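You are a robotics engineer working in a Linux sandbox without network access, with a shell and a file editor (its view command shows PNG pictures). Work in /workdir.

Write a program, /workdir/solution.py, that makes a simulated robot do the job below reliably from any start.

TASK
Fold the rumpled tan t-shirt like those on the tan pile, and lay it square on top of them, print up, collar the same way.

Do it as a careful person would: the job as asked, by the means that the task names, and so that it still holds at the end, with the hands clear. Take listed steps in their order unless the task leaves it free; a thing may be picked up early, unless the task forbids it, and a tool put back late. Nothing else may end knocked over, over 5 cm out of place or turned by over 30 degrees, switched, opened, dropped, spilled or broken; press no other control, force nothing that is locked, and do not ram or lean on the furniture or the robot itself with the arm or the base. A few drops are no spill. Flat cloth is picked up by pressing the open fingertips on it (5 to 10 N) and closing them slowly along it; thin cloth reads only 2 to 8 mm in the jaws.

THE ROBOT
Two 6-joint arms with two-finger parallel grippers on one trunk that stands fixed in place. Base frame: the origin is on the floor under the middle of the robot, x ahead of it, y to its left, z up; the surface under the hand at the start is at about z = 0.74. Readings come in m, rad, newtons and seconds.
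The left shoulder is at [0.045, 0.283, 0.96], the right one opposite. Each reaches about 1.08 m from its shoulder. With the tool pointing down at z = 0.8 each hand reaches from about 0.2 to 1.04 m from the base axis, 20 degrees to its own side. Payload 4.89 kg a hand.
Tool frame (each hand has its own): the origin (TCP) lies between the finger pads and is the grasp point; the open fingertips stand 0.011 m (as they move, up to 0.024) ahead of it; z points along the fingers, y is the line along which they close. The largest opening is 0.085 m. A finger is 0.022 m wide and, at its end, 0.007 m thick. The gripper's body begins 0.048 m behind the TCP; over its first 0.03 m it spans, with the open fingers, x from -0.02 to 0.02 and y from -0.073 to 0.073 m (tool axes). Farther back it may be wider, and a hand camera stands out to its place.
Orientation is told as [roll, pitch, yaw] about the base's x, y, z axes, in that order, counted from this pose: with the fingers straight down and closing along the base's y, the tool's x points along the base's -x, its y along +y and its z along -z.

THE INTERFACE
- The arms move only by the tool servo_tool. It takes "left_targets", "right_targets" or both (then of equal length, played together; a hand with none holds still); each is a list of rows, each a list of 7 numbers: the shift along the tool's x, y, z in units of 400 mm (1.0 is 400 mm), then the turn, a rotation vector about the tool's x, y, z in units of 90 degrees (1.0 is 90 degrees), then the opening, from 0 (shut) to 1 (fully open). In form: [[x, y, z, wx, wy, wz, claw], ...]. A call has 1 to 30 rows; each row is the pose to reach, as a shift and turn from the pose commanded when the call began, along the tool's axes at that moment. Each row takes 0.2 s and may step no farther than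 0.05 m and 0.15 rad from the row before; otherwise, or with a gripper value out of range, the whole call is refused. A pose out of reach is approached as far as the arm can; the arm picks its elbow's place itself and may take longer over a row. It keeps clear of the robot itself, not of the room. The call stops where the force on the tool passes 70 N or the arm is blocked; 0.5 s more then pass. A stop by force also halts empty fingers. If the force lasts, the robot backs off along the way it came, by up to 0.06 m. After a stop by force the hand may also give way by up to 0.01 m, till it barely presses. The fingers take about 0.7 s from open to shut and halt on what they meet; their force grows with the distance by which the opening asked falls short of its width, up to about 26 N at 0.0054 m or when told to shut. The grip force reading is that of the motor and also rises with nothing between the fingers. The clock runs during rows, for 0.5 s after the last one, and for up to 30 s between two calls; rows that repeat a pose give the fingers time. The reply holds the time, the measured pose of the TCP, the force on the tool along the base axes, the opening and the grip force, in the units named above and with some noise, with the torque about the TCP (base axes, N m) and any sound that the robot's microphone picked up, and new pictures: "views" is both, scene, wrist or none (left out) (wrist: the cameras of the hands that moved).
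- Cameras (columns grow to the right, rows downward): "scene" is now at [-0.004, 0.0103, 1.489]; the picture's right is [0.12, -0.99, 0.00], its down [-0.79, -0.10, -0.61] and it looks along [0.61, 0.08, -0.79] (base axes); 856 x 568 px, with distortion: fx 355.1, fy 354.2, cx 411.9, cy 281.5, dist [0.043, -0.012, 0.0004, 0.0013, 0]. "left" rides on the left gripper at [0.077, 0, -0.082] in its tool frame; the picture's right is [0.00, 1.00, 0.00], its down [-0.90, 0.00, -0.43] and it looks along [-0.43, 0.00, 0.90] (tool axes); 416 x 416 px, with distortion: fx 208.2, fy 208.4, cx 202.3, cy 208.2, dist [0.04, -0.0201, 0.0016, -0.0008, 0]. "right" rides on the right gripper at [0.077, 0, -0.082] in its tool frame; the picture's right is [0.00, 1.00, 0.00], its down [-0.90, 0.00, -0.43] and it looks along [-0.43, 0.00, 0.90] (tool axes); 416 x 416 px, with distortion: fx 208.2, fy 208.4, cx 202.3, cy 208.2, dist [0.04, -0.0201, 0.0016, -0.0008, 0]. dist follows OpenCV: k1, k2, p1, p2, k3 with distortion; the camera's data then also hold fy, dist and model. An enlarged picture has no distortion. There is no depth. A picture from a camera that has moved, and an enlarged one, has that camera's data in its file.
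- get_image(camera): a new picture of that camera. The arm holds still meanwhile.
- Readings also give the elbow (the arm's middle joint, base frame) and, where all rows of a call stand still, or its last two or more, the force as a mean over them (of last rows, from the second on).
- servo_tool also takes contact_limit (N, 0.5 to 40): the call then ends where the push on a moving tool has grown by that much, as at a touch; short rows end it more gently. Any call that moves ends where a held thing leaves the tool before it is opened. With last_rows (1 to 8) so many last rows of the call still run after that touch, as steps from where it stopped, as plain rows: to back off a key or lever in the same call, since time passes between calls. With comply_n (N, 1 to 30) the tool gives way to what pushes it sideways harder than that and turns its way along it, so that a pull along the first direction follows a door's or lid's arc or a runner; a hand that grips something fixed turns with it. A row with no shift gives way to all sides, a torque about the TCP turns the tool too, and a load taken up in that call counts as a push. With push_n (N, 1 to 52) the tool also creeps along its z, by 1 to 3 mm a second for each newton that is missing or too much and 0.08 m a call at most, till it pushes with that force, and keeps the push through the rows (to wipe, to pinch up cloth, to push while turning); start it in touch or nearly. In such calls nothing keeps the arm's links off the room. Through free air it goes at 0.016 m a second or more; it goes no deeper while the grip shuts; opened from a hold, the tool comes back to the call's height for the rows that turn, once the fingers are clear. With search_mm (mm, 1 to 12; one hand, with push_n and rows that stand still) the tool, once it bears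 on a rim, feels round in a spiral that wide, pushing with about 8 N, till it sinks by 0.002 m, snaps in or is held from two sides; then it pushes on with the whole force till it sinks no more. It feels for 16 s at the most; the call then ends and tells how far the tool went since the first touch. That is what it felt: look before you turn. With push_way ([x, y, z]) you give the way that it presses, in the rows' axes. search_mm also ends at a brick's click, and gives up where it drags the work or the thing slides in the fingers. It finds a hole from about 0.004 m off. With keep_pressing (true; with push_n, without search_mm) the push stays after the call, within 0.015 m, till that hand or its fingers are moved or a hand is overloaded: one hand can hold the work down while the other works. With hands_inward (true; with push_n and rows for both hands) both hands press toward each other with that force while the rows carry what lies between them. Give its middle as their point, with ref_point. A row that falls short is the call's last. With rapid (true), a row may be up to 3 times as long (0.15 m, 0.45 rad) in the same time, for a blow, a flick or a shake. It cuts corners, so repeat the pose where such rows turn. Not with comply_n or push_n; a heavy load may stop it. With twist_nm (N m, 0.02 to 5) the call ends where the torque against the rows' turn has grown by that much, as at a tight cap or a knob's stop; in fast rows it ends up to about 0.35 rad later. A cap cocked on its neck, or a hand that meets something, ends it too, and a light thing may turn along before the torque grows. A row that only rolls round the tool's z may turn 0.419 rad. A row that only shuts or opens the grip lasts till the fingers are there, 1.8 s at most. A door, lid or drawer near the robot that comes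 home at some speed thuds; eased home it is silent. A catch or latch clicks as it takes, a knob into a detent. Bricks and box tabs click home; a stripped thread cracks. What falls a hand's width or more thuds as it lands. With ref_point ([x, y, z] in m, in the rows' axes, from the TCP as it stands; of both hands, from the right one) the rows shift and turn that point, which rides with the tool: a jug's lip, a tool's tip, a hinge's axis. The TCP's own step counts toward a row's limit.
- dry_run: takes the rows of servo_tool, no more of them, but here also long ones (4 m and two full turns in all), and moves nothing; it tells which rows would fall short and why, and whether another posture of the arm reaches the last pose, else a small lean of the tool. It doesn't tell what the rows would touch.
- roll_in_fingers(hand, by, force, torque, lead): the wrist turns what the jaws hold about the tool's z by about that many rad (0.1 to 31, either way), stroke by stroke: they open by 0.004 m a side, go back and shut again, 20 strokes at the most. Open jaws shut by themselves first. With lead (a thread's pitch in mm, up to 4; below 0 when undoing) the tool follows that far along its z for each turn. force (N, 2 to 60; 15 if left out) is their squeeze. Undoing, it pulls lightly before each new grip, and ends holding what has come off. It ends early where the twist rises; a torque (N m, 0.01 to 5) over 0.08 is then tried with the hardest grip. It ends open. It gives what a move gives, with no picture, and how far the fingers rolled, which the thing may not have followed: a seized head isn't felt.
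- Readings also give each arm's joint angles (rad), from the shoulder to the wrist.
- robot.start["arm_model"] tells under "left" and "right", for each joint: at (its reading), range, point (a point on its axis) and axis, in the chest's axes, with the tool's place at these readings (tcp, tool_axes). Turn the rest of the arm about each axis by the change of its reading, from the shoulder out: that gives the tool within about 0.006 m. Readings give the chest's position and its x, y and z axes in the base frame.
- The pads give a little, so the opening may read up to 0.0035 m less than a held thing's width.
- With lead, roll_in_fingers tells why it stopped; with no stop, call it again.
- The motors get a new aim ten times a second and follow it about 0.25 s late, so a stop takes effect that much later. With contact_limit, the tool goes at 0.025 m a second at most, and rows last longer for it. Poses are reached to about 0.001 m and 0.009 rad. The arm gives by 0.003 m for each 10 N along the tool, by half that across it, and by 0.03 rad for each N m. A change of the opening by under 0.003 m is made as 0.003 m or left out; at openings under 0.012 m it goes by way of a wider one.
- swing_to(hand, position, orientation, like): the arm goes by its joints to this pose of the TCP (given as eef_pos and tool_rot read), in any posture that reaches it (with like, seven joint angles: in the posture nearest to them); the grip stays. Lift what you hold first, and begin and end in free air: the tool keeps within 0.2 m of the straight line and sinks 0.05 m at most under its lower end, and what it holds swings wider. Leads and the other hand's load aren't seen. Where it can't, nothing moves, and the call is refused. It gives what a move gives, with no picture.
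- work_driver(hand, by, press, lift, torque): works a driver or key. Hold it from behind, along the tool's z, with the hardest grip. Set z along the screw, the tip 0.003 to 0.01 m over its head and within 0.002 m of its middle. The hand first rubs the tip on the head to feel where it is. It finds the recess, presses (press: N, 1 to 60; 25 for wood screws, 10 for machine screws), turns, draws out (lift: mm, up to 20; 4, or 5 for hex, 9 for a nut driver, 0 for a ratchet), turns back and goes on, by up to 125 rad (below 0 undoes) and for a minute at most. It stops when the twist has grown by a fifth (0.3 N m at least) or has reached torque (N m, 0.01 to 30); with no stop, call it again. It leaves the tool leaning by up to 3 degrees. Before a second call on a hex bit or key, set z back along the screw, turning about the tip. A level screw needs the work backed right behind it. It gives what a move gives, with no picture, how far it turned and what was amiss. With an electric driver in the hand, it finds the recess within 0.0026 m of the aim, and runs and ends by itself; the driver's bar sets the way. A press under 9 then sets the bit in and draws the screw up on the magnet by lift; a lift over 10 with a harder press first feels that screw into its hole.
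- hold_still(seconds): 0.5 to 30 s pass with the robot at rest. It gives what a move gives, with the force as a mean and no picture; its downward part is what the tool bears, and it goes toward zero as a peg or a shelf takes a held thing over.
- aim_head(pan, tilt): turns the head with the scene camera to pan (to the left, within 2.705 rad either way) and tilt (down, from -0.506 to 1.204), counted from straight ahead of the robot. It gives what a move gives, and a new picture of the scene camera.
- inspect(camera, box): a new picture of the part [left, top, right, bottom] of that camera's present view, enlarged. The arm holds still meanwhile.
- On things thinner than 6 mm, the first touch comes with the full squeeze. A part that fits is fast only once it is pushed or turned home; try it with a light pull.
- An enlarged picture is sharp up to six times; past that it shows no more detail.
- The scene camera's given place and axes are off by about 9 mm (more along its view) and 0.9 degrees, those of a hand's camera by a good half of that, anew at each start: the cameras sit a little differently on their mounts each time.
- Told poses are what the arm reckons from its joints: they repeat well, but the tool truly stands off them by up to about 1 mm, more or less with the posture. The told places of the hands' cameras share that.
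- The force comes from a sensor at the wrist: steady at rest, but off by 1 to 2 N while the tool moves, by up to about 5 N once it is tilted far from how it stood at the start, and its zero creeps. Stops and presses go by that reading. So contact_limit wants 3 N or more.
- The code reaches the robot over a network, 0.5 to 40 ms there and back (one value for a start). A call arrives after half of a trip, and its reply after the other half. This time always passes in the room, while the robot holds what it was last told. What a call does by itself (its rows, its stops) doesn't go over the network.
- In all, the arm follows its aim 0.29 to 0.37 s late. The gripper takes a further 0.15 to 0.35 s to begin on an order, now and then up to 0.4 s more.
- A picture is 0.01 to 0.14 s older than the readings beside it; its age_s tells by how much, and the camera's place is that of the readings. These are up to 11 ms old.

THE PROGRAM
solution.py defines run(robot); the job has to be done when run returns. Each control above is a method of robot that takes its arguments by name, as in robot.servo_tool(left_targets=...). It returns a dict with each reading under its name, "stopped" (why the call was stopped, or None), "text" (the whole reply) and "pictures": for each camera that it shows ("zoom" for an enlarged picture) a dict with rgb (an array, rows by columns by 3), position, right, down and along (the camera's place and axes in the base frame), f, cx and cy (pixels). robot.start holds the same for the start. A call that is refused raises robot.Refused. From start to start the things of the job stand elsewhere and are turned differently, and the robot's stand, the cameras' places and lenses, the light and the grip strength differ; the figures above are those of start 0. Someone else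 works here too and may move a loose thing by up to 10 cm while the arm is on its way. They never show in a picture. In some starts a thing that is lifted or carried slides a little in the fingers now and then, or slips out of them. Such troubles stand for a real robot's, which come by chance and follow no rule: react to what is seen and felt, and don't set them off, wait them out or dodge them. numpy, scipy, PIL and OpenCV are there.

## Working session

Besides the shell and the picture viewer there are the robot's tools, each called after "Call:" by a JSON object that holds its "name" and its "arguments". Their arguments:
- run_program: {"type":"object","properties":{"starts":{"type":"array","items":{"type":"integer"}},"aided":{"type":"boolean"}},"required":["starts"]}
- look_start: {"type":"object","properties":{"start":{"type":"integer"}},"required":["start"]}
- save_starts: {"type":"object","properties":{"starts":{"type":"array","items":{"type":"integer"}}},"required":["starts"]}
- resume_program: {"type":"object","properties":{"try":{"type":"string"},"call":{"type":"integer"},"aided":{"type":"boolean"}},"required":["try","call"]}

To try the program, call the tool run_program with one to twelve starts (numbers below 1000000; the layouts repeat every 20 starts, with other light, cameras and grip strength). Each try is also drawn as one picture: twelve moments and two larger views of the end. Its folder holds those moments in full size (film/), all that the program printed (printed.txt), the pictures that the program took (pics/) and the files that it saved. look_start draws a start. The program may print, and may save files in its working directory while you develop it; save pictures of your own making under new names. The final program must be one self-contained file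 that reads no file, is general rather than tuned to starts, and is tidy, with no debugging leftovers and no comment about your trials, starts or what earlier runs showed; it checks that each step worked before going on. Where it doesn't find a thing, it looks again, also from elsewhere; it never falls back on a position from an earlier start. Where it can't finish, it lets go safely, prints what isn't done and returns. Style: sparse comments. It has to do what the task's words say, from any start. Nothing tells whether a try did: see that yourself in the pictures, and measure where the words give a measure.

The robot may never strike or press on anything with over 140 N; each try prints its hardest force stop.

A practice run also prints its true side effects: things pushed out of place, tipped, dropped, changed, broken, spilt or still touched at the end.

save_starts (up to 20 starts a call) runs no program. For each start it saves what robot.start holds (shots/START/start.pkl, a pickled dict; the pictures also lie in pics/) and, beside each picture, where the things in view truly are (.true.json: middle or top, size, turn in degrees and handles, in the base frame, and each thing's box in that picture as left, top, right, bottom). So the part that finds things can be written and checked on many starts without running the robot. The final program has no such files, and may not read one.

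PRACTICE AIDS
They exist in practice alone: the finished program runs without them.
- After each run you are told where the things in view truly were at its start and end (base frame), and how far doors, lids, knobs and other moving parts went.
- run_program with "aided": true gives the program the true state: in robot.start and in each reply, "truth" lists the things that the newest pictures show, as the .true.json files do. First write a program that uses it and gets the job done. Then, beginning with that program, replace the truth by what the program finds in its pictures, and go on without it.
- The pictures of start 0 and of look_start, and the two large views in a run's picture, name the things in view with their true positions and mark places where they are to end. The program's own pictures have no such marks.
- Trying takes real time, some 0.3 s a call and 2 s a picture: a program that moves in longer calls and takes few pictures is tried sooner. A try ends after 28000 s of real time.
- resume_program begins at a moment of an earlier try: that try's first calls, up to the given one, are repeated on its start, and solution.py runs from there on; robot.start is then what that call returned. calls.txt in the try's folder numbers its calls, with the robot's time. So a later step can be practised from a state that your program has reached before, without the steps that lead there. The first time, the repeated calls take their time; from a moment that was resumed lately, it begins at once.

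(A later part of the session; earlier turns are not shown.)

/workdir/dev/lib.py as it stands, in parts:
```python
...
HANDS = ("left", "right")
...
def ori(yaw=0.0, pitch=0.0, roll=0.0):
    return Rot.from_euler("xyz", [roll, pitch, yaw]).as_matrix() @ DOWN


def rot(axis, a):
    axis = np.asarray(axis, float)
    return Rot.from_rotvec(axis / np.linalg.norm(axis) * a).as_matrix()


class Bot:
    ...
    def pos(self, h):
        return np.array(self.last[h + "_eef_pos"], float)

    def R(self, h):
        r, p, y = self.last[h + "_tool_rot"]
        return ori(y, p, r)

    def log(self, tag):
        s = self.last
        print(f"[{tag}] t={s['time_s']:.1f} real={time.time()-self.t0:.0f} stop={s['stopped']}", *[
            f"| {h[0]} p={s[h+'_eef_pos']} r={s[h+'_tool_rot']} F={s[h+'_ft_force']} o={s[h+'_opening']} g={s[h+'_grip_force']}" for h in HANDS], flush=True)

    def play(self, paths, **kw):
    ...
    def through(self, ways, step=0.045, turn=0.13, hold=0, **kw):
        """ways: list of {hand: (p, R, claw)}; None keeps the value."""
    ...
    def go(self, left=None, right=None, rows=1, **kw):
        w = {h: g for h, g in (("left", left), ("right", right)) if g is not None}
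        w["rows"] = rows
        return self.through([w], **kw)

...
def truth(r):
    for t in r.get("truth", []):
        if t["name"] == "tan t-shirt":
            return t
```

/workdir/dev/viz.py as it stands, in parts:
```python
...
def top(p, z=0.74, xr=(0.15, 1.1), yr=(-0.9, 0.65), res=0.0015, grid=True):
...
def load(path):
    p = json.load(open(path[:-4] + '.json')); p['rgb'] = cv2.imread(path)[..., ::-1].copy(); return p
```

Call:
{"name": "run_program", "arguments": {"starts": [0], "aided": true}}

```text
start 0: the program ran to its end; ended at 30 s after 11 calls; force stops 0; side effects: club tee is still touched; picture: runs/002_start0/film.png
truly, at the start (base frame, m): tan t-shirt middle [0.564, 0.019, 0.751], its own corners (two of the hem, then the upper outer ends) [[0.628, -0.031, 0.764], [0.432, 0.141, 0.764], [0.579, -0.287, 0.741], [0.553, 0.323, 0.741]], the middle of its top edge [0.775, 0.041, 0.742], 46% lying open; folded tan t-shirt middle [0.516, -0.563, 0.769], turned -89.0 degrees; folded tan t-shirt middle [0.522, -0.558, 0.749], turned -91.0 degrees
truly, at the end (base frame, m): tan t-shirt middle [0.514, 0.006, 1.125], its own corners (two of the hem, then the upper outer ends) [[0.504, 0.171, 0.777], [0.502, -0.167, 0.761], [0.574, -0.168, 1.193], [0.541, 0.191, 1.195]], the middle of its top edge [0.532, 0.004, 1.429], 8% lying open
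1] F=[-1.5, 0.7, 7.4] o=0.0435 g=0.9 | r p=[0.7228, -0.0995, 0.765] r=[0.002, -0.003, -0.431] F=[-1.7, 0.1, 7.8] o=0.0429 g=1.0
[close] t=19.9 real=216 stop=None | l p=[0.7196, 0.175, 0.7665] r=[-0.01, -0.007, 0.456] F=[-1.4, -1.7, 8.1] o=0.0035 g=25.7 | r p=[0.7226, -0.0992, 0.7669] r=[0.01, -0.007, -0.431] F=[0.0, 1.4, 7.3] o=0.0052 g=5.7
time_s: 19.9
left_eef_pos: [0.7196, 0.175, 0.7665]
left_tool_rot: [-0.01, -0.007, 0.456]
left_ft_force: [-1.4, -1.7, 8.1]
left_mean force: [-0.56, -0.84, 7.16]
left_ft_torque: [-0.08, 0.02, -0.03]
left_opening: 0.0035
left_grip_force: 25.7
left_joint angles: [0.162, 0.764, 0.0, 1.529, 2.304, 1.566, 0.618]
left_elbow: [0.349, 0.3648, 1.267]
right_eef_pos: [0.7226, -0.0992, 0.7669]
right_tool_rot: [0.01, -0.007, -0.431]
right_ft_force: [0.0, 1.4, 7.3]
right_mean force: [0.28, 1.14, 7.29]
right_ft_torque: [0.01, 0.0, 0.0]
right_opening: 0.0052
right_grip_force: 5.7
right_joint angles: [0.267, 0.826, 0.0, 1.407, 2.243, 1.567, 0.698]
right_elbow: [0.3591, -0.3311, 1.2478]
left joints allow a turn about the tool's z of: [3.665, -2.443]
right joints allow a turn about the tool's z of: [2.269, -3.665]
chest position: [-0.0004, 0.0001, 0.9601]
chest axes: [[1.0, 0.0, 0.0004], [0.0, 1.0, 0.0], [-0.0004, 0.0, 1.0]]
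head pan, tilt: [0.126, 0.913]
[lift] t=21.5 real=240 stop=None | l p=[0.7194, 0.1747, 0.8126] r=[-0.007, -0.005, 0.455] F=[-0.2, -0.9, -0.5] o=0.0035 g=26.0 | r p=[0.7225, -0.0991, 0.8133] r=[0.007, -0.005, -0.431] F=[-0.5, 1.6, -0.6] o=0.0049 g=5.1
[lift2] t=23.8 real=272 stop=None | l p=[0.601, 0.1383, 1.1006] r=[0.002, 0.002, 0.455] F=[0.0, -1.1, -1.0] o=0.0035 g=25.7 | r p=[0.6014, -0.1388, 1.1009] r=[-0.003, 0.002, -0.447] F=[-0.1, 1.8, -0.2] o=0.0049 g=4.8
[lift3] t=26.1 real=298 stop=None | l p=[0.5005, 0.1392, 1.4196] r=[-0.499, -0.784, 0.66] F=[0.6, -1.4, -0.3] o=0.0035 g=26.3 | r p=[0.5001, -0.1388, 1.4202] r=[0.496, -0.778, -0.662] F=[-1.7, 1.9, 0.9] o=0.0049 g=5.0
{'name': 'tan t-shirt', 'centre': [0.51, 0.007, 1.125], 'corners': [[0.467, -0.176, 0.764], [0.562, -0.166, 1.192], [0.535, 0.201, 1.197], [0.504, 0.205, 1.092]], 'top_z': 1.445, 'own_corners': [[0.505, 0.178, 0.776], [0.479, -0.181, 0.762], [0.562, -0.166, 1.192], [0.535, 0.201, 1.197]], 'lies_open': 0.1, 'neck': [0.533, 0.004, 1.428]}
[still] t=30.0 real=331 stop=None | l p=[0.5, 0.1396, 1.4204] r=[-0.499, -0.784, 0.66] F=[0.8, -0.9, -0.2] o=0.0035 g=26.3 | r p=[0.5001, -0.1388, 1.4202] r=[0.496, -0.78, -0.663] F=[-2.0, 2.6, 1.2] o=0.0049 g=4.4
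```

View /workdir/runs/002_start0/film.png

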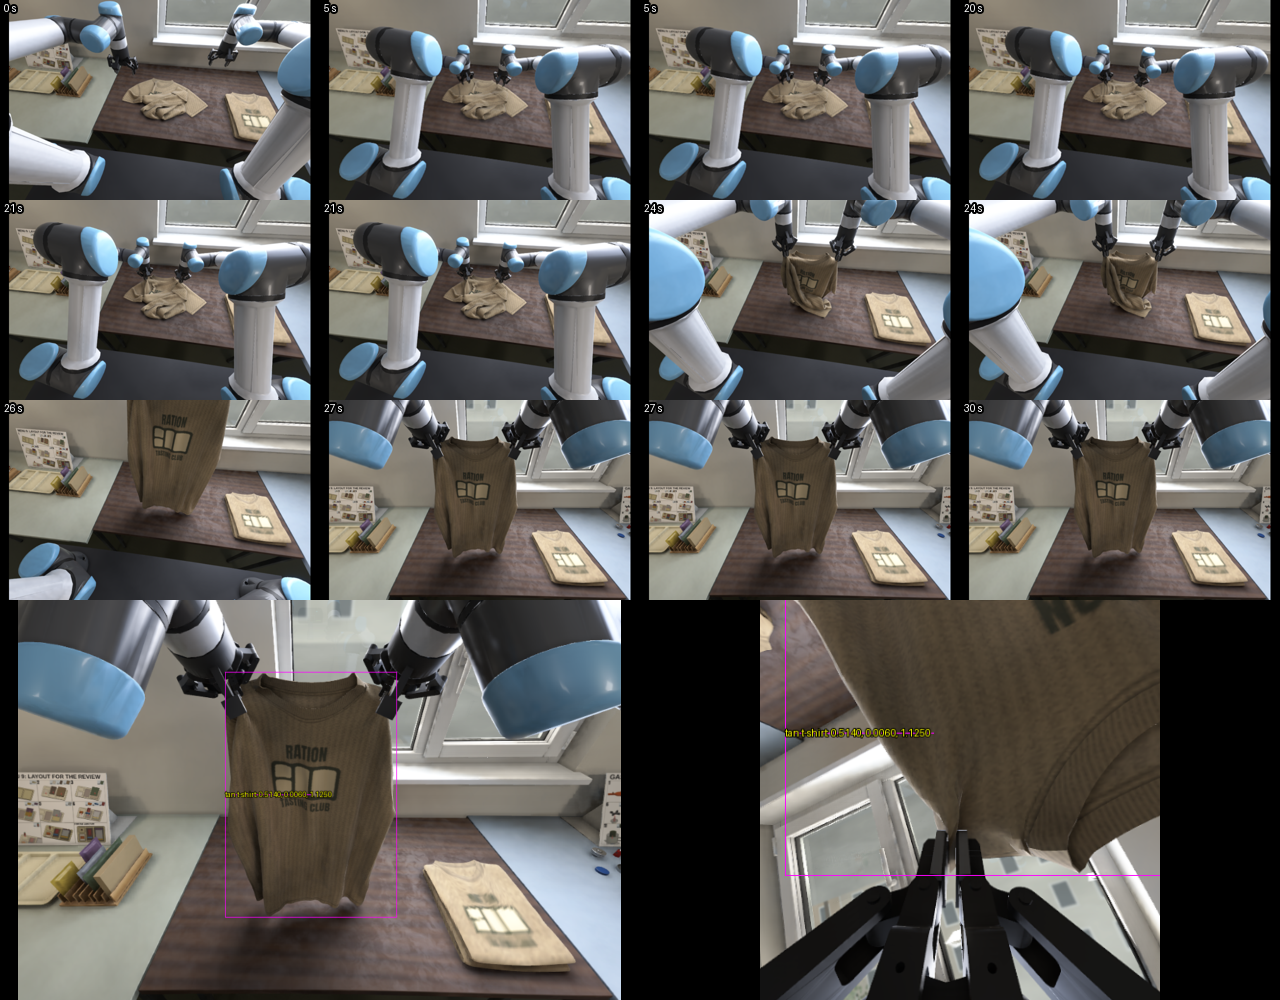

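```bash
cd /workdir; ls runs runs/002_start0 runs/002_start0/*/; cat runs/002_start0/calls.txt | cut -c1-200; grep '^\[' runs/002_start0/printed.txt | head -6
```

```text
runs:
002_start0

runs/002_start0:
calls.txt
film
film.png
pics
printed.txt
solution.py

runs/002_start0/film/:
00_0s.png
01_5s.png
02_5s.png
03_20s.png
04_21s.png
05_21s.png
06_24s.png
07_24s.png
08_26s.png
09_27s.png
10_27s.png
11_30s.png

runs/002_start0/pics/:
000_left.json
000_left.png
000_right.json
000_right.png
000_scene.json
000_scene.png
001_left.json
001_left.png
001_right.json
001_right.png
002_left.json
002_left.png
002_right.json
002_right.png
009_left.json
009_left.png
009_right.json
009_right.png
009_scene.json
009_scene.png
010_scene.json
010_scene.png
011_scene.json
011_scene.png
012_scene.json
012_scene.png
1 1.9 s servo_tool
2 3.2 s servo_tool
3 5.2 s servo_tool
4 7.1 s servo_tool
5 8.6 s servo_tool
6 19.9 s servo_tool
7 21.5 s servo_tool
8 23.8 s servo_tool
9 26.1 s servo_tool
10 27.4 s aim_head
11 30.0 s hold_still
[above] t=1.9 real=4 stop=None | l p=[0.7179, 0.1752, 0.8911] r=[0.002, 0.005, 0.461] F=[-0.3, 0.1, -0.1] o=0.0432 g=0.0 | r p=[0.7214, -0.0993, 0.8922] r=[-0.003, 0.002, -0.44] F=[-0.3, -0.1, -0.4] o=0.0423 g=0.1
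[near] t=3.2 real=7 stop=None | l p=[0.7192, 0.1756, 0.7827] r=[-0.002, -0.003, 0.461] F=[-0.1, 0.4, 0.0] o=0.0432 g=0.1 | r p=[0.7224, -0.0994, 0.782] r=[0.0, -0.002, -0.431] F=[-0.2, 0.0, -0.5] o=0.0423 g=0.2
[touch] t=5.2 real=20 stop=stopped in row 7 (left hand): the force on the tool changed by as much as was asked; the commanded pose now lies on the row's line, as far along as the tool got | l p=[0.719, 0.1752, 0.7648] r=[-0.002, -0.003, 0.461] F=[0.0, 0.1, 1.6] o=0.0432 g=0.3 | r p=[0.7224, -0.0995, 0.7821] r=[0.002, -0.003, -0.431] F=[-0.2, -0.1, 0.1] o=0.0423 g=0.0
[touch] t=7.1 real=43 stop=stopped in row 7 (right hand): the force on the tool changed by as much as was asked; the commanded pose now lies on the row's line, as far along as the tool got | l p=[0.7189, 0.1753, 0.7651] r=[-0.002, -0.003, 0.461] F=[-0.2, 0.4, 0.7] o=0.0432 g=1.1 | r p=[0.7227, -0.0993, 0.7655] r=[0.002, -0.002, -0.431] F=[-0.5, 0.4, 1.6] o=0.0423 g=0.0
[push] t=8.6 real=59 stop=None | l p=[0.719, 0.1753, 0.7643] r=[-0.002, -0.005, 0.461] F=[-1.5, 0.7, 7.4] o=0.0435 g=0.9 | r p=[0.7228, -0.0995, 0.765] r=[0.002, -0.003, -0.431] F=[-1.7, 0.1, 7.8] o=0.0429 g=1.0
[close] t=19.9 real=216 stop=None | l p=[0.7196, 0.175, 0.7665] r=[-0.01, -0.007, 0.456] F=[-1.4, -1.7, 8.1] o=0.0035 g=25.7 | r p=[0.7226, -0.0992, 0.7669] r=[0.01, -0.007, -0.431] F=[0.0, 1.4, 7.3] o=0.0052 g=5.7
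```

```bash
cd /workdir; which gcc g++ cc clang; python3 -c "
import sys; sys.path.insert(0,'dev')
from viz import *
d='runs/002_start0/pics/'
a=[cv2.imread(d+n+'.png') for n in ('001_left','002_left','009_left','001_right','002_right','009_right')]
cv2.imwrite('pics/t.png',np.vstack([np.hstack(a[:3]),np.hstack(a[3:])]))
im=cv2.imread(d+'012_scene.png'); cv2.imwrite('pics/t2.png',cv2.resize(im[60:470,250:580],None,fx=2,fy=2,interpolation=cv2.INTER_CUBIC))
"
```

```text
which: no gcc in (/usr/local/sbin:/usr/local/bin:/usr/sbin:/usr/bin:/sbin:/bin)
which: no g++ in (/usr/local/sbin:/usr/local/bin:/usr/sbin:/usr/bin:/sbin:/bin)
which: no cc in (/usr/local/sbin:/usr/local/bin:/usr/sbin:/usr/bin:/sbin:/bin)
which: no clang in (/usr/local/sbin:/usr/local/bin:/usr/sbin:/usr/bin:/sbin:/bin)
```

View /workdir/pics/t.png

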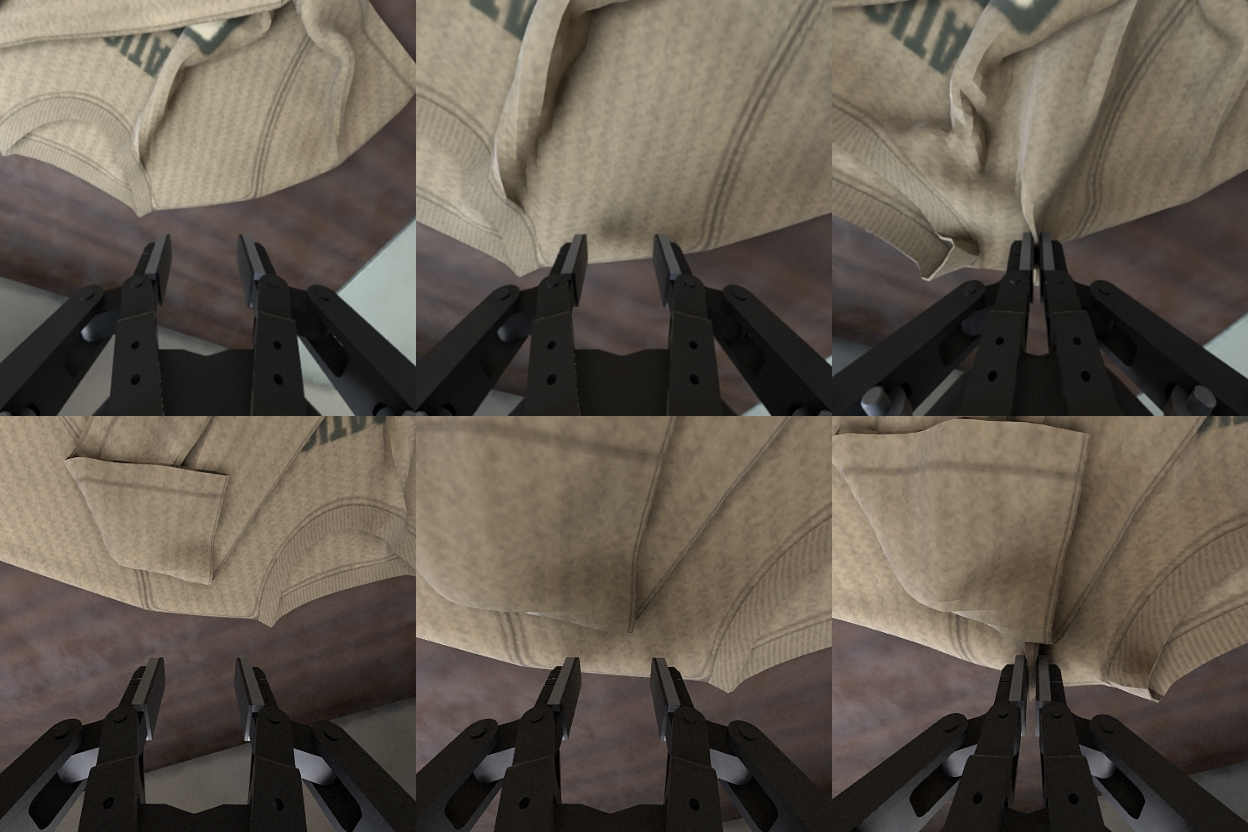

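View /workdir/pics/t2.png

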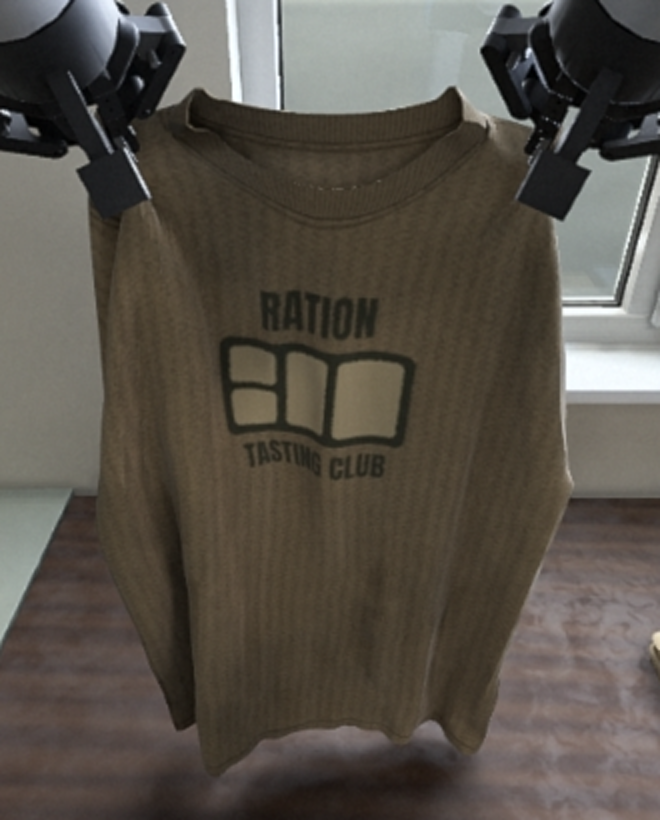

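```bash
cd /workdir; cat >> dev/lib.py <<'E'


BASE = {"left": np.array([0.06, 0.42, 0.96]), "right": np.array([0.06, -0.42, 0.96])}
SIDE = {"left": 1.0, "right": -1.0}
UP = np.array([0.0, 0.0, 1.0])
TIP = 0.023


def stretch(h, tip, R):
    """Distance from shoulder to wrist for this fingertip pose."""
    w = tip - (0.242 + TIP) * R[:, 2] - BASE[h]
    r = max(np.hypot(w[0], w[1]), 0.14)
    a = np.arctan2(w[1], w[0]) + SIDE[h] * np.arcsin(0.134 / r)
    lateral = np.array([-np.sin(a), np.cos(a), 0.0])
    n = np.cross(R[:, 2], lateral)
    w = w - 0.1 * n / np.linalg.norm(n)
    return np.linalg.norm(w - (w @ lateral) * lateral)


def leaned(h, tip, R, limit=0.785, least=0.0):
    """R leaned away from the arm's base as far as the reach asks."""
    d = tip - BASE[h]
    axis = np.cross(d, UP)
    best = None
    for a in np.arange(least, 1.9, 0.02):
        Q = rot(axis, a) @ R
        s = stretch(h, tip, Q)
        if s <= limit:
            return Q
        if best is None or s < best[0]:
            best = (s, Q)
    return best[1]


def tcp(tip, R):
    return np.asarray(tip) - TIP * R[:, 2]
E
python3 -c "
import sys; sys.path.insert(0,'dev')
from viz import *
from lib import *
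d='runs/002_start0/pics/'
a=[top(load(d+n+'.png'),0.742,(0.55,0.85),yr,0.0005) for n,yr in (('001_left',(0.0,0.35)),('001_right',(-0.3,0.05)))]
cv2.imwrite('pics/t.png',np.hstack(a))
print(stretch('left',np.array([0.5077, 0.2359, 1.0382-TIP]),ori()), np.hypot(0.365,0.32))
for h,p in [('left',(.70,-.28,1.41)),('left',(.75,-.25,1.41)),('left',(.80,-.2,1.41)),('right',(.36,.40,.76)),('right',(.46,.45,.76)),('left',(.64,-.43,.80)),('left',(.69,-.48,.80)),('left',(.74,-.43,.80)),('right',(.74,-.69,.80)),('left',(.70,-.25,.76)),('right',(.85,-.25,.745))]:
    p=np.array(p); Q=leaned(h,p,ori(),0.80); print(h,p,np.degrees(np.arccos(-Q[2,2])).round(),stretch(h,p,Q).round(3))
"
```

```text
0.4856629602614026 0.48541219597368995
left [ 0.7  -0.28  1.41] 68.0 0.797
left [ 0.75 -0.25  1.41] 71.0 0.799
left [ 0.8  -0.2   1.41] 72.0 0.799
right [0.36 0.4  0.76] 0.0 0.766
right [0.46 0.45 0.76] 11.0 0.798
left [ 0.64 -0.43  0.8 ] 31.0 0.797
left [ 0.69 -0.48  0.8 ] 61.0 0.816
left [ 0.74 -0.43  0.8 ] 61.0 0.806
right [ 0.74 -0.69  0.8 ] 0.0 0.628
left [ 0.7  -0.25  0.76] 5.0 0.798
right [ 0.85  -0.25   0.745] 0.0 0.699
```

View /workdir/pics/t.png

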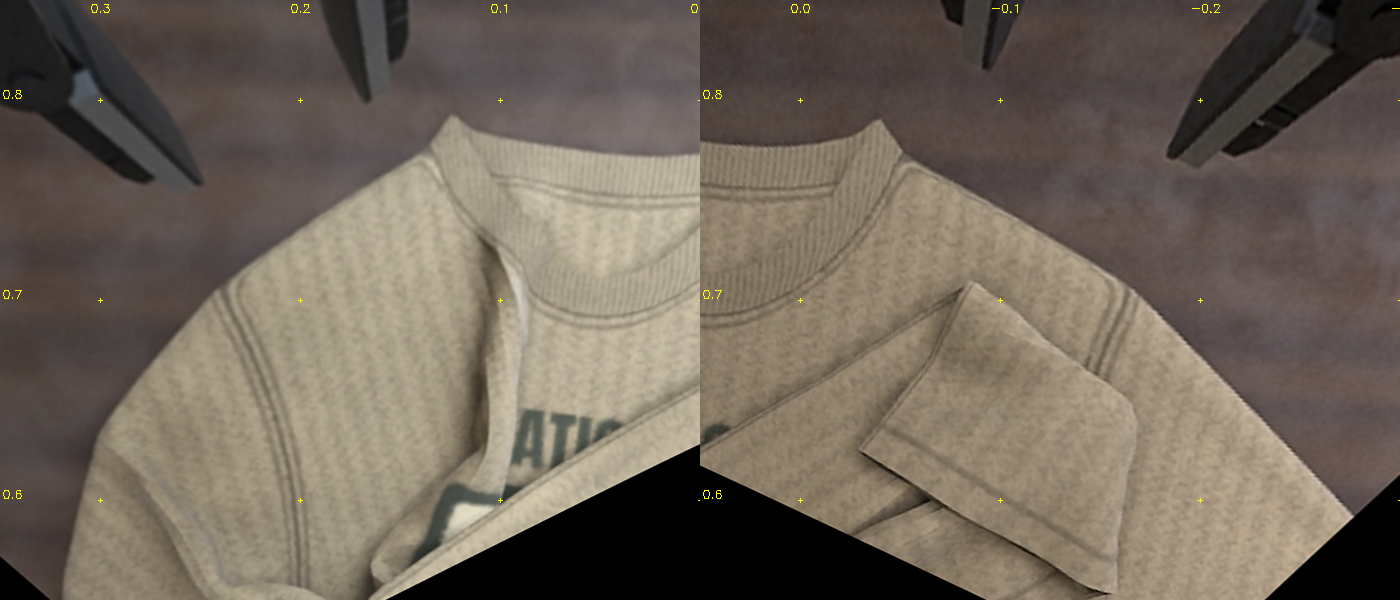

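```bash
cd /workdir; cat >> dev/lib.py <<'E'


def unit(a):
    return np.array([np.cos(a), np.sin(a), 0.0])


def pinch(b, spots, opening=0.04, force=7, z=0.742, hover=0.06):
    """spots: hand -> (xy, R)"""
    c = opening / 0.085
    tips = {h: np.array([*s[0][:2], z]) for h, s in spots.items()}
    b.through([{h: (tcp(tips[h] + hover * UP, s[1]), s[1], c) for h, s in spots.items()},
               {h: (tcp(tips[h] + 0.008 * UP, s[1]),) for h, s in spots.items()}])
    b.log("near")
    b.go(**{h: () for h in spots}, rows=5, push_n=force); b.log("push")
    b.play({h: [(b.pos(h), b.R(h), x) for x in (c / 2, 0.0)] for h in spots}, push_n=force); b.log("shut")


def park(b, **kw):
    b.through([{h: (b.pos(h) + 0.1 * UP,) for h in HANDS},
               {h: (np.array([0.5, 0.28 * SIDE[h], 1.15]), ori(), 1.0) for h in HANDS}], **kw)
E
cat > dev/e2.py <<'E'

def run(robot):
    b = Bot(robot)
    var = {0.5077: "A", 0.5861: "B", 0.5961: "C"}[robot.start["left_eef_pos"][0]]
    t = truth(robot.start); print(var, t)
    neck = np.array(t["neck"]); a, c = np.array(t["own_corners"][2]), np.array(t["own_corners"][3])
    yaw = np.arctan2(-(c - a)[0], (c - a)[1]) - 0.045
    ex, ey = unit(yaw), unit(yaw + np.pi / 2)
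    u, v = {"A": (0.185, 0.075), "B": (0.188, 0.07), "C": (0.15, 0.053)}[var]
    g = {h: neck - v * ex + SIDE[h] * u * ey for h in HANDS}
    rel = {"left": 0.55, "right": -0.55 + np.pi} if var != "B" else {"left": 0.55 - np.pi / 2, "right": -0.55 + np.pi / 2}
    R = {h: ori(yaw + rel[h]) for h in HANDS}
    b.through([{h: (None, ori((yaw + rel[h]) / 2)) for h in HANDS}])
    pinch(b, {h: (g[h], R[h]) for h in HANDS}, opening=0.035 if var == "B" else 0.04)
    c0 = (g["left"] + g["right"]) / 2
    s = u - (0.0 if var == "B" else 0.01)
    ztop = 1.40 + 0.075 - v
    keys = [(c0, yaw, u), (c0 + 0.1 * UP, yaw, s), (np.array([0.6, 0.0, 1.1]), 0.0, s), (np.array([0.53, -0.05, ztop]), -0.6, s),
            (np.array([0.53, -0.27, ztop]), -np.pi / 2, s)]
    def ways(keys):
        out = []
        for (p0, a0, s0), (p1, a1, s1) in zip(keys, keys[1:]):
            n = int(np.ceil((np.linalg.norm(p1 - p0) + abs(a1 - a0) * s1) / 0.085))
            for k in range(1, n + 1):
                f = k / n; p, a_, s_ = p0 + f * (p1 - p0), a0 + f * (a1 - a0), s0 + f * (s1 - s0)
                w = {}
                for h in HANDS:
                    tip = p + SIDE[h] * s_ * unit(a_ + np.pi / 2)
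                    Q = leaned(h, tip, ori(a_ + rel[h]), 0.78)
                    w[h] = (tcp(tip, Q), Q)
                out.append(w)
        return out
    b.through(ways(keys), views="scene"); b.log("hang"); print(truth(b.last))
    keys = [keys[-1], (np.array([0.53, -0.24, ztop - 0.08]), -np.pi / 2, s), (np.array([0.53, 0.28, 0.80]), -np.pi / 2, s), (np.array([0.53, 0.37, 0.755]), -np.pi / 2, s)]
    b.through(ways(keys), views="scene"); b.log("laid"); print(truth(b.last))
    b.go(left=(None, None, 0.5), right=(None, None, 0.5), views="wrist"); b.log("open")
    b.through([{h: (b.pos(h) + 0.1 * UP,) for h in HANDS}, {"right": (np.array([0.45, 0.0, 0.95]), ori(0.5))}])
    park(b, views="both"); b.log("park"); print(truth(b.last))
    robot.inspect(camera="scene", box=[200, 130, 680, 450])
E
cat dev/lib.py dev/e2.py > solution.py
```

```text
(no output)
```

Call:
{"name": "run_program", "arguments": {"starts": [0,3,4], "aided": true}}

```text
start 0: the program ran to its end; ended at 37 s after 11 calls; force stops 0; side effects: none; picture: runs/003_start0/film.png
truly, at the start (base frame, m): tan t-shirt middle [0.564, 0.019, 0.751], its own corners (two of the hem, then the upper outer ends) [[0.628, -0.031, 0.764], [0.432, 0.141, 0.764], [0.579, -0.287, 0.741], [0.553, 0.323, 0.741]], the middle of its top edge [0.775, 0.041, 0.742], 46% lying open; folded tan t-shirt middle [0.516, -0.563, 0.769], turned -89.0 degrees; folded tan t-shirt middle [0.522, -0.558, 0.749], turned -91.0 degrees
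truly, at the end (base frame, m): tan t-shirt middle [0.532, 0.141, 0.746], its own corners (two of the hem, then the upper outer ends) [[0.758, -0.207, 0.748], [0.361, -0.178, 0.742], [0.335, 0.23, 0.762], [0.713, 0.229, 0.759]], the middle of its top edge [0.532, 0.316, 0.746], 75% lying open
ar] t=5.9 real=10 stop=None | l p=[0.7004, 0.2268, 0.7726] r=[0.003, -0.003, 0.546] F=[-0.1, 0.2, 0.0] o=0.0403 g=0.0 | r p=[0.6994, -0.1439, 0.7728] r=[0.004, 0.0, 2.593] F=[-0.4, 0.4, -0.4] o=0.0403 g=0.1
[push] t=7.6 real=30 stop=None | l p=[0.6999, 0.2268, 0.7644] r=[0.002, -0.005, 0.546] F=[-1.4, 0.7, 8.4] o=0.0409 g=1.0 | r p=[0.6995, -0.1435, 0.765] r=[0.0, 0.001, 2.594] F=[-1.5, 0.2, 7.8] o=0.0412 g=0.8
[shut] t=15.1 real=189 stop=None | l p=[0.7003, 0.2265, 0.7664] r=[-0.002, -0.003, 0.546] F=[0.6, 0.4, 6.0] o=0.0041 g=25.7 | r p=[0.6996, -0.1435, 0.767] r=[-0.009, 0.002, 2.593] F=[-0.1, 2.3, 8.3] o=0.0041 g=15.6
[hang] t=23.2 real=329 stop=None | l p=[0.69, -0.2547, 1.4075] r=[0.532, -1.187, -1.387] F=[1.2, -0.4, 2.0] o=0.0035 g=26.4 | r p=[0.3554, -0.2702, 1.4227] r=[0.002, -0.007, 1.023] F=[0.4, 0.7, -1.1] o=0.0035 g=25.5
{'name': 'tan t-shirt', 'centre': [0.524, -0.266, 1.134], 'corners': [[0.744, -0.348, 1.242], [0.74, -0.272, 1.21], [0.315, -0.224, 1.196], [0.323, -0.297, 1.238]], 'top_z': 1.415, 'own_corners': [[0.742, -0.29, 0.773], [0.354, -0.211, 0.79], [0.323, -0.297, 1.238], [0.744, -0.346, 1.255]], 'lies_open': 0.11, 'neck': [0.533, -0.314, 1.364]}
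[laid] t=29.3 real=430 stop=None | l p=[0.7078, 0.3719, 0.7802] r=[0.004, -0.002, -1.023] F=[0.0, -0.3, 1.0] o=0.0032 g=25.6 | r p=[0.3575, 0.3686, 0.7772] r=[-0.004, 0.0, 1.018] F=[0.2, 0.0, 0.6] o=0.0035 g=25.7
{'name': 'tan t-shirt', 'centre': [0.532, 0.141, 0.746], 'corners': [[0.359, -0.21, 0.761], [0.766, -0.207, 0.759], [0.712, 0.383, 0.746], [0.343, 0.376, 0.746]], 'top_z': 0.794, 'own_corners': [[0.758, -0.207, 0.748], [0.361, -0.178, 0.742], [0.335, 0.231, 0.763], [0.716, 0.229, 0.757]], 'lies_open': 0.75, 'neck': [0.533, 0.317, 0.75]}
[open] t=30.9 real=447 stop=None | l p=[0.7078, 0.3717, 0.7795] r=[0.004, 0.0, -1.023] F=[0.3, -0.1, 0.5] o=0.0423 g=0.0 | r p=[0.3574, 0.3686, 0.777] r=[-0.004, 0.0, 1.018] F=[-0.2, -0.4, 0.0] o=0.0429 g=0.0
[park] t=37.0 real=471 stop=None | l p=[0.4998, 0.2797, 1.1496] r=[0.003, -0.002, 0.0] F=[0.0, 0.1, -0.2] o=0.0853 g=0.0 | r p=[0.5007, -0.2793, 1.1512] r=[-0.007, 0.002, 0.0] F=[-0.1, 0.3, -0.5] o=0.0853 g=0.0
{'name': 'tan t-shirt', 'centre': [0.532, 0.141, 0.746], 'corners': [[0.359, -0.21, 0.761], [0.766, -0.207, 0.759], [0.711, 0.388, 0.748], [0.341, 0.374, 0.752]], 'top_z': 0.786, 'own_corners': [[0.758, -0.207, 0.748], [0.361, -0.178, 0.742], [0.335, 0.23, 0.762], [0.713, 0.229, 0.759]], 'lies_open': 0.75, 'neck': [0.532, 0.316, 0.746]}

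start 3: the program ran to its end; ended at 35 s after 11 calls; force stops 0; side effects: none; picture: runs/003_start3/film.png
truly, at the start (base frame, m): tan t-shirt middle [0.474, -0.05, 0.751], its own corners (two of the hem, then the upper outer ends) [[0.545, -0.09, 0.764], [0.324, 0.049, 0.764], [0.537, -0.35, 0.741], [0.415, 0.248, 0.741]], the middle of its top edge [0.679, 0.005, 0.742], 46% lying open; folded tan t-shirt middle [0.516, -0.563, 0.769], turned -89.0 degrees; folded tan t-shirt middle [0.522, -0.558, 0.749], turned -91.0 degrees
truly, at the end (base frame, m): tan t-shirt middle [0.308, 0.025, 0.738], its own corners (two of the hem, then the upper outer ends) [[0.403, -0.287, 0.742], [0.289, -0.163, 0.559], [0.364, 0.294, 0.745], [0.363, -0.171, 0.791]], the middle of its top edge [0.405, 0.185, 0.742], 28% lying open
48 g=0.0 | r p=[0.6393, -0.1919, 0.773] r=[0.0, -0.002, 1.176] F=[0.2, -0.2, 0.3] o=0.0351 g=0.1
[push] t=5.7 real=24 stop=None | l p=[0.5809, 0.1803, 0.7648] r=[0.002, -0.002, -0.862] F=[-1.8, 1.1, 9.0] o=0.0357 g=1.4 | r p=[0.6394, -0.1919, 0.7648] r=[0.003, -0.003, 1.176] F=[-0.6, -0.8, 8.5] o=0.036 g=0.6
[shut] t=12.2 real=150 stop=None | l p=[0.5809, 0.1799, 0.766] r=[0.002, -0.003, -0.864] F=[0.1, -1.2, 6.6] o=0.0021 g=6.2 | r p=[0.6394, -0.1914, 0.766] r=[0.002, -0.003, 1.178] F=[0.3, -0.3, 6.7] o=0.0027 g=5.6
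[hang] t=15.3 real=203 stop=stopped in row 13 (left hand): the held thing left the tool; the commanded pose is now the measured one | l p=[0.6012, 0.1876, 1.1191] r=[0.002, 0.002, -1.019] F=[-0.2, 0.0, -0.4] o=0.0 g=0.1 | r p=[0.5987, -0.1874, 1.1198] r=[-0.009, 0.004, 1.014] F=[0.5, -0.3, -1.2] o=0.0024 g=5.3
{'name': 'tan t-shirt', 'centre': [0.577, -0.116, 0.825], 'corners': [[0.624, -0.253, 0.865], [0.688, 0.111, 0.743], [0.659, 0.168, 0.748], [0.406, -0.163, 0.752]], 'top_z': 1.106, 'own_corners': [[0.499, -0.141, 0.77], [0.521, -0.028, 0.756], [0.67, -0.175, 0.962], [0.674, 0.149, 0.75]], 'lies_open': 0.21, 'neck': [0.657, -0.129, 0.924]}
[laid] t=25.0 real=319 stop=None | l p=[0.7168, 0.3697, 0.7778] r=[-0.002, -0.005, -2.587] F=[0.4, -0.4, 0.1] o=0.0 g=0.1 | r p=[0.3426, 0.3702, 0.7789] r=[0.005, -0.002, -0.548] F=[-0.4, -1.0, 0.2] o=0.0027 g=5.0
{'name': 'tan t-shirt', 'centre': [0.308, 0.025, 0.738], 'corners': [[0.403, -0.287, 0.742], [0.37, 0.349, 0.759], [0.313, 0.378, 0.751], [0.253, -0.18, 0.744]], 'top_z': 0.795, 'own_corners': [[0.403, -0.287, 0.742], [0.288, -0.161, 0.559], [0.364, 0.295, 0.745], [0.363, -0.171, 0.791]], 'lies_open': 0.29, 'neck': [0.405, 0.186, 0.743]}
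[open] t=26.5 real=337 stop=None | l p=[0.7168, 0.3695, 0.7778] r=[-0.002, -0.003, -2.587] F=[0.1, -0.3, -0.4] o=0.0423 g=0.0 | r p=[0.3425, 0.3702, 0.7791] r=[0.005, 0.0, -0.548] F=[-0.2, -0.3, 0.3] o=0.0429 g=0.1
[park] t=35.1 real=357 stop=None | l p=[0.4998, 0.2811, 1.1498] r=[0.002, 0.002, 0.0] F=[-0.2, -0.4, -0.6] o=0.0852 g=0.0 | r p=[0.4988, -0.2793, 1.1519] r=[-0.007, -0.005, -0.002] F=[-0.2, 0.0, 0.0] o=0.0852 g=0.0
{'name': 'tan t-shirt', 'centre': [0.308, 0.025, 0.738], 'corners': [[0.403, -0.287, 0.742], [0.356, 0.364, 0.754], [0.312, 0.378, 0.75], [0.253, -0.18, 0.744]], 'top_z': 0.795, 'own_corners': [[0.403, -0.287, 0.742], [0.289, -0.163, 0.559], [0.364, 0.294, 0.745], [0.363, -0.171, 0.791]], 'lies_open': 0.28, 'neck': [0.405, 0.185, 0.742]}

start 4: the program ran to its end; ended at 37 s after 11 calls; force stops 0; side effects: none; picture: runs/003_start4/film.png
truly, at the start (base frame, m): tan t-shirt middle [0.53, -0.01, 0.751], its own corners (two of the hem, then the upper outer ends) [[0.602, -0.046, 0.764], [0.375, 0.082, 0.763], [0.607, -0.306, 0.741], [0.456, 0.285, 0.741]], the middle of its top edge [0.732, 0.056, 0.742], 46% lying open; folded tan t-shirt middle [0.516, -0.563, 0.769], turned -89.0 degrees; folded tan t-shirt middle [0.522, -0.558, 0.749], turned -91.0 degrees
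truly, at the end (base frame, m): tan t-shirt middle [0.529, 0.132, 0.748], its own corners (two of the hem, then the upper outer ends) [[0.764, -0.201, 0.742], [0.413, -0.158, 0.741], [0.384, 0.189, 0.765], [0.716, 0.205, 0.768]], the middle of its top edge [0.528, 0.333, 0.755], 64% lying open
6, 0.742]}
[near] t=6.2 real=13 stop=None | l p=[0.6492, 0.1926, 0.7723] r=[0.0, 0.002, 0.76] F=[0.0, 0.1, 0.1] o=0.04 g=0.0 | r p=[0.7113, -0.1021, 0.7729] r=[-0.002, 0.002, 2.791] F=[-0.1, 0.8, 0.4] o=0.0404 g=0.0
[push] t=7.8 real=33 stop=None | l p=[0.6497, 0.1924, 0.7646] r=[-0.002, 0.0, 0.758] F=[-1.8, 0.2, 10.4] o=0.0404 g=1.7 | r p=[0.7114, -0.1023, 0.7645] r=[-0.002, 0.003, 2.791] F=[0.3, -0.1, 6.4] o=0.0404 g=1.0
[shut] t=14.7 real=199 stop=None | l p=[0.6493, 0.1915, 0.7665] r=[-0.003, -0.003, 0.752] F=[1.2, -0.6, 5.8] o=0.0036 g=42.0 | r p=[0.7116, -0.102, 0.7664] r=[-0.002, 0.002, 2.794] F=[1.0, 1.6, 7.5] o=0.004 g=11.3
[hang] t=22.8 real=357 stop=None | l p=[0.6551, -0.2527, 1.4301] r=[0.428, -1.161, -1.307] F=[-1.5, -0.7, -2.4] o=0.0032 g=42.7 | r p=[0.3895, -0.2692, 1.4449] r=[0.0, -0.002, 1.019] F=[0.7, 0.1, -0.7] o=0.004 g=10.7
{'name': 'tan t-shirt', 'centre': [0.522, -0.267, 1.142], 'corners': [[0.72, -0.323, 1.214], [0.692, -0.267, 0.977], [0.352, -0.211, 1.188], [0.339, -0.283, 1.183]], 'top_z': 1.44, 'own_corners': [[0.7, -0.317, 0.784], [0.384, -0.242, 0.792], [0.385, -0.289, 1.219], [0.72, -0.323, 1.227]], 'lies_open': 0.1, 'neck': [0.529, -0.299, 1.413]}
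[laid] t=29.1 real=487 stop=None | l p=[0.6716, 0.3683, 0.777] r=[0.0, -0.002, -1.024] F=[-0.1, -0.8, 1.3] o=0.0032 g=42.3 | r p=[0.3901, 0.3699, 0.7785] r=[0.0, 0.002, 1.021] F=[1.1, 0.0, 1.4] o=0.004 g=10.8
{'name': 'tan t-shirt', 'centre': [0.529, 0.132, 0.748], 'corners': [[0.359, -0.193, 0.747], [0.764, -0.201, 0.742], [0.698, 0.369, 0.749], [0.366, 0.373, 0.75]], 'top_z': 0.79, 'own_corners': [[0.764, -0.201, 0.742], [0.413, -0.158, 0.741], [0.385, 0.19, 0.765], [0.717, 0.206, 0.767]], 'lies_open': 0.64, 'neck': [0.528, 0.334, 0.76]}
[open] t=30.8 real=509 stop=None | l p=[0.6717, 0.3683, 0.7769] r=[0.002, 0.0, -1.023] F=[0.3, -0.4, -0.3] o=0.0424 g=0.0 | r p=[0.3901, 0.3698, 0.7782] r=[0.0, 0.002, 1.021] F=[0.8, 0.4, 0.3] o=0.0432 g=0.1
[park] t=36.9 real=537 stop=None | l p=[0.5, 0.2808, 1.1511] r=[0.0, 0.002, -0.002] F=[0.0, 0.1, 0.0] o=0.0852 g=0.0 | r p=[0.4995, -0.2797, 1.1513] r=[-0.003, 0.0, -0.002] F=[0.6, 0.4, 0.4] o=0.0852 g=0.1
{'name': 'tan t-shirt', 'centre': [0.529, 0.132, 0.748], 'corners': [[0.359, -0.193, 0.747], [0.764, -0.201, 0.742], [0.694, 0.371, 0.762], [0.365, 0.378, 0.756]], 'top_z': 0.795, 'own_corners': [[0.764, -0.201, 0.742], [0.413, -0.158, 0.741], [0.384, 0.189, 0.765], [0.716, 0.205, 0.768]], 'lies_open': 0.64, 'neck': [0.528, 0.333, 0.755]}
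```

```bash
cd /workdir; for d in $(ls -d runs/* | tail -3); do echo $d; grep '^\[' $d/printed.txt | cut -c1-330; done
```

```text
runs/003_start0
[near] t=5.9 real=10 stop=None | l p=[0.7004, 0.2268, 0.7726] r=[0.003, -0.003, 0.546] F=[-0.1, 0.2, 0.0] o=0.0403 g=0.0 | r p=[0.6994, -0.1439, 0.7728] r=[0.004, 0.0, 2.593] F=[-0.4, 0.4, -0.4] o=0.0403 g=0.1
[push] t=7.6 real=30 stop=None | l p=[0.6999, 0.2268, 0.7644] r=[0.002, -0.005, 0.546] F=[-1.4, 0.7, 8.4] o=0.0409 g=1.0 | r p=[0.6995, -0.1435, 0.765] r=[0.0, 0.001, 2.594] F=[-1.5, 0.2, 7.8] o=0.0412 g=0.8
[shut] t=15.1 real=189 stop=None | l p=[0.7003, 0.2265, 0.7664] r=[-0.002, -0.003, 0.546] F=[0.6, 0.4, 6.0] o=0.0041 g=25.7 | r p=[0.6996, -0.1435, 0.767] r=[-0.009, 0.002, 2.593] F=[-0.1, 2.3, 8.3] o=0.0041 g=15.6
[hang] t=23.2 real=329 stop=None | l p=[0.69, -0.2547, 1.4075] r=[0.532, -1.187, -1.387] F=[1.2, -0.4, 2.0] o=0.0035 g=26.4 | r p=[0.3554, -0.2702, 1.4227] r=[0.002, -0.007, 1.023] F=[0.4, 0.7, -1.1] o=0.0035 g=25.5
[laid] t=29.3 real=430 stop=None | l p=[0.7078, 0.3719, 0.7802] r=[0.004, -0.002, -1.023] F=[0.0, -0.3, 1.0] o=0.0032 g=25.6 | r p=[0.3575, 0.3686, 0.7772] r=[-0.004, 0.0, 1.018] F=[0.2, 0.0, 0.6] o=0.0035 g=25.7
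[open] t=30.9 real=447 stop=None | l p=[0.7078, 0.3717, 0.7795] r=[0.004, 0.0, -1.023] F=[0.3, -0.1, 0.5] o=0.0423 g=0.0 | r p=[0.3574, 0.3686, 0.777] r=[-0.004, 0.0, 1.018] F=[-0.2, -0.4, 0.0] o=0.0429 g=0.0
[park] t=37.0 real=471 stop=None | l p=[0.4998, 0.2797, 1.1496] r=[0.003, -0.002, 0.0] F=[0.0, 0.1, -0.2] o=0.0853 g=0.0 | r p=[0.5007, -0.2793, 1.1512] r=[-0.007, 0.002, 0.0] F=[-0.1, 0.3, -0.5] o=0.0853 g=0.0
runs/003_start3
[near] t=4.0 real=8 stop=None | l p=[0.5803, 0.1806, 0.7732] r=[0.005, 0.0, -0.862] F=[0.3, -0.2, -0.3] o=0.0348 g=0.0 | r p=[0.6393, -0.1919, 0.773] r=[0.0, -0.002, 1.176] F=[0.2, -0.2, 0.3] o=0.0351 g=0.1
[push] t=5.7 real=24 stop=None | l p=[0.5809, 0.1803, 0.7648] r=[0.002, -0.002, -0.862] F=[-1.8, 1.1, 9.0] o=0.0357 g=1.4 | r p=[0.6394, -0.1919, 0.7648] r=[0.003, -0.003, 1.176] F=[-0.6, -0.8, 8.5] o=0.036 g=0.6
[shut] t=12.2 real=150 stop=None | l p=[0.5809, 0.1799, 0.766] r=[0.002, -0.003, -0.864] F=[0.1, -1.2, 6.6] o=0.0021 g=6.2 | r p=[0.6394, -0.1914, 0.766] r=[0.002, -0.003, 1.178] F=[0.3, -0.3, 6.7] o=0.0027 g=5.6
[hang] t=15.3 real=203 stop=stopped in row 13 (left hand): the held thing left the tool; the commanded pose is now the measured one | l p=[0.6012, 0.1876, 1.1191] r=[0.002, 0.002, -1.019] F=[-0.2, 0.0, -0.4] o=0.0 g=0.1 | r p=[0.5987, -0.1874, 1.1198] r=[-0.009, 0.004, 1.014] F=[0.5, -0.3, -1.2] o=0.0024 g=5.3
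[laid] t=25.0 real=319 stop=None | l p=[0.7168, 0.3697, 0.7778] r=[-0.002, -0.005, -2.587] F=[0.4, -0.4, 0.1] o=0.0 g=0.1 | r p=[0.3426, 0.3702, 0.7789] r=[0.005, -0.002, -0.548] F=[-0.4, -1.0, 0.2] o=0.0027 g=5.0
[open] t=26.5 real=337 stop=None | l p=[0.7168, 0.3695, 0.7778] r=[-0.002, -0.003, -2.587] F=[0.1, -0.3, -0.4] o=0.0423 g=0.0 | r p=[0.3425, 0.3702, 0.7791] r=[0.005, 0.0, -0.548] F=[-0.2, -0.3, 0.3] o=0.0429 g=0.1
[park] t=35.1 real=357 stop=None | l p=[0.4998, 0.2811, 1.1498] r=[0.002, 0.002, 0.0] F=[-0.2, -0.4, -0.6] o=0.0852 g=0.0 | r p=[0.4988, -0.2793, 1.1519] r=[-0.007, -0.005, -0.002] F=[-0.2, 0.0, 0.0] o=0.0852 g=0.0
runs/003_start4
[near] t=6.2 real=13 stop=None | l p=[0.6492, 0.1926, 0.7723] r=[0.0, 0.002, 0.76] F=[0.0, 0.1, 0.1] o=0.04 g=0.0 | r p=[0.7113, -0.1021, 0.7729] r=[-0.002, 0.002, 2.791] F=[-0.1, 0.8, 0.4] o=0.0404 g=0.0
[push] t=7.8 real=33 stop=None | l p=[0.6497, 0.1924, 0.7646] r=[-0.002, 0.0, 0.758] F=[-1.8, 0.2, 10.4] o=0.0404 g=1.7 | r p=[0.7114, -0.1023, 0.7645] r=[-0.002, 0.003, 2.791] F=[0.3, -0.1, 6.4] o=0.0404 g=1.0
[shut] t=14.7 real=199 stop=None | l p=[0.6493, 0.1915, 0.7665] r=[-0.003, -0.003, 0.752] F=[1.2, -0.6, 5.8] o=0.0036 g=42.0 | r p=[0.7116, -0.102, 0.7664] r=[-0.002, 0.002, 2.794] F=[1.0, 1.6, 7.5] o=0.004 g=11.3
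[hang] t=22.8 real=357 stop=None | l p=[0.6551, -0.2527, 1.4301] r=[0.428, -1.161, -1.307] F=[-1.5, -0.7, -2.4] o=0.0032 g=42.7 | r p=[0.3895, -0.2692, 1.4449] r=[0.0, -0.002, 1.019] F=[0.7, 0.1, -0.7] o=0.004 g=10.7
[laid] t=29.1 real=487 stop=None | l p=[0.6716, 0.3683, 0.777] r=[0.0, -0.002, -1.024] F=[-0.1, -0.8, 1.3] o=0.0032 g=42.3 | r p=[0.3901, 0.3699, 0.7785] r=[0.0, 0.002, 1.021] F=[1.1, 0.0, 1.4] o=0.004 g=10.8
[open] t=30.8 real=509 stop=None | l p=[0.6717, 0.3683, 0.7769] r=[0.002, 0.0, -1.023] F=[0.3, -0.4, -0.3] o=0.0424 g=0.0 | r p=[0.3901, 0.3698, 0.7782] r=[0.0, 0.002, 1.021] F=[0.8, 0.4, 0.3] o=0.0432 g=0.1
[park] t=36.9 real=537 stop=None | l p=[0.5, 0.2808, 1.1511] r=[0.0, 0.002, -0.002] F=[0.0, 0.1, 0.0] o=0.0852 g=0.0 | r p=[0.4995, -0.2797, 1.1513] r=[-0.003, 0.0, -0.002] F=[0.6, 0.4, 0.4] o=0.0852 g=0.1
```

```bash
cd /workdir; ls runs/003_start0/pics | tr '\n' ' '; cat runs/003_start0/pics/*zoom.json; python3 -c "
import sys,glob; sys.path.insert(0,'dev')
from viz import *
a=[top(load(sorted(glob.glob(d+'/pics/*zoom.png')+glob.glob(d+'/pics/*inspect*.png'))[-1]),0.745,(0.2,0.9),(-0.35,0.5),0.001) for d in ('runs/003_start0','runs/003_start4')]
cv2.imwrite('pics/t.png',np.hstack(a))
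"
```

```text
000_left.json 000_left.png 000_right.json 000_right.png 000_scene.json 000_scene.png 007_scene.json 007_scene.png 008_scene.json 008_scene.png 009_scene.json 009_scene.png 010_left.json 010_left.png 010_right.json 010_right.png 012_left.json 012_left.png 012_right.json 012_right.png 012_scene.json 012_scene.png 013_zoom.json 013_zoom.png {"position": [-0.0039, 0.0104, 1.489], "right": [0.1246, -0.9922, 0.0], "down": [-0.7851, -0.0986, -0.6115], "along": [0.6067, 0.0761, -0.7913], "f": 634.8, "cx": 380.9, "cy": 269.5, "age_s": 0.054}
```

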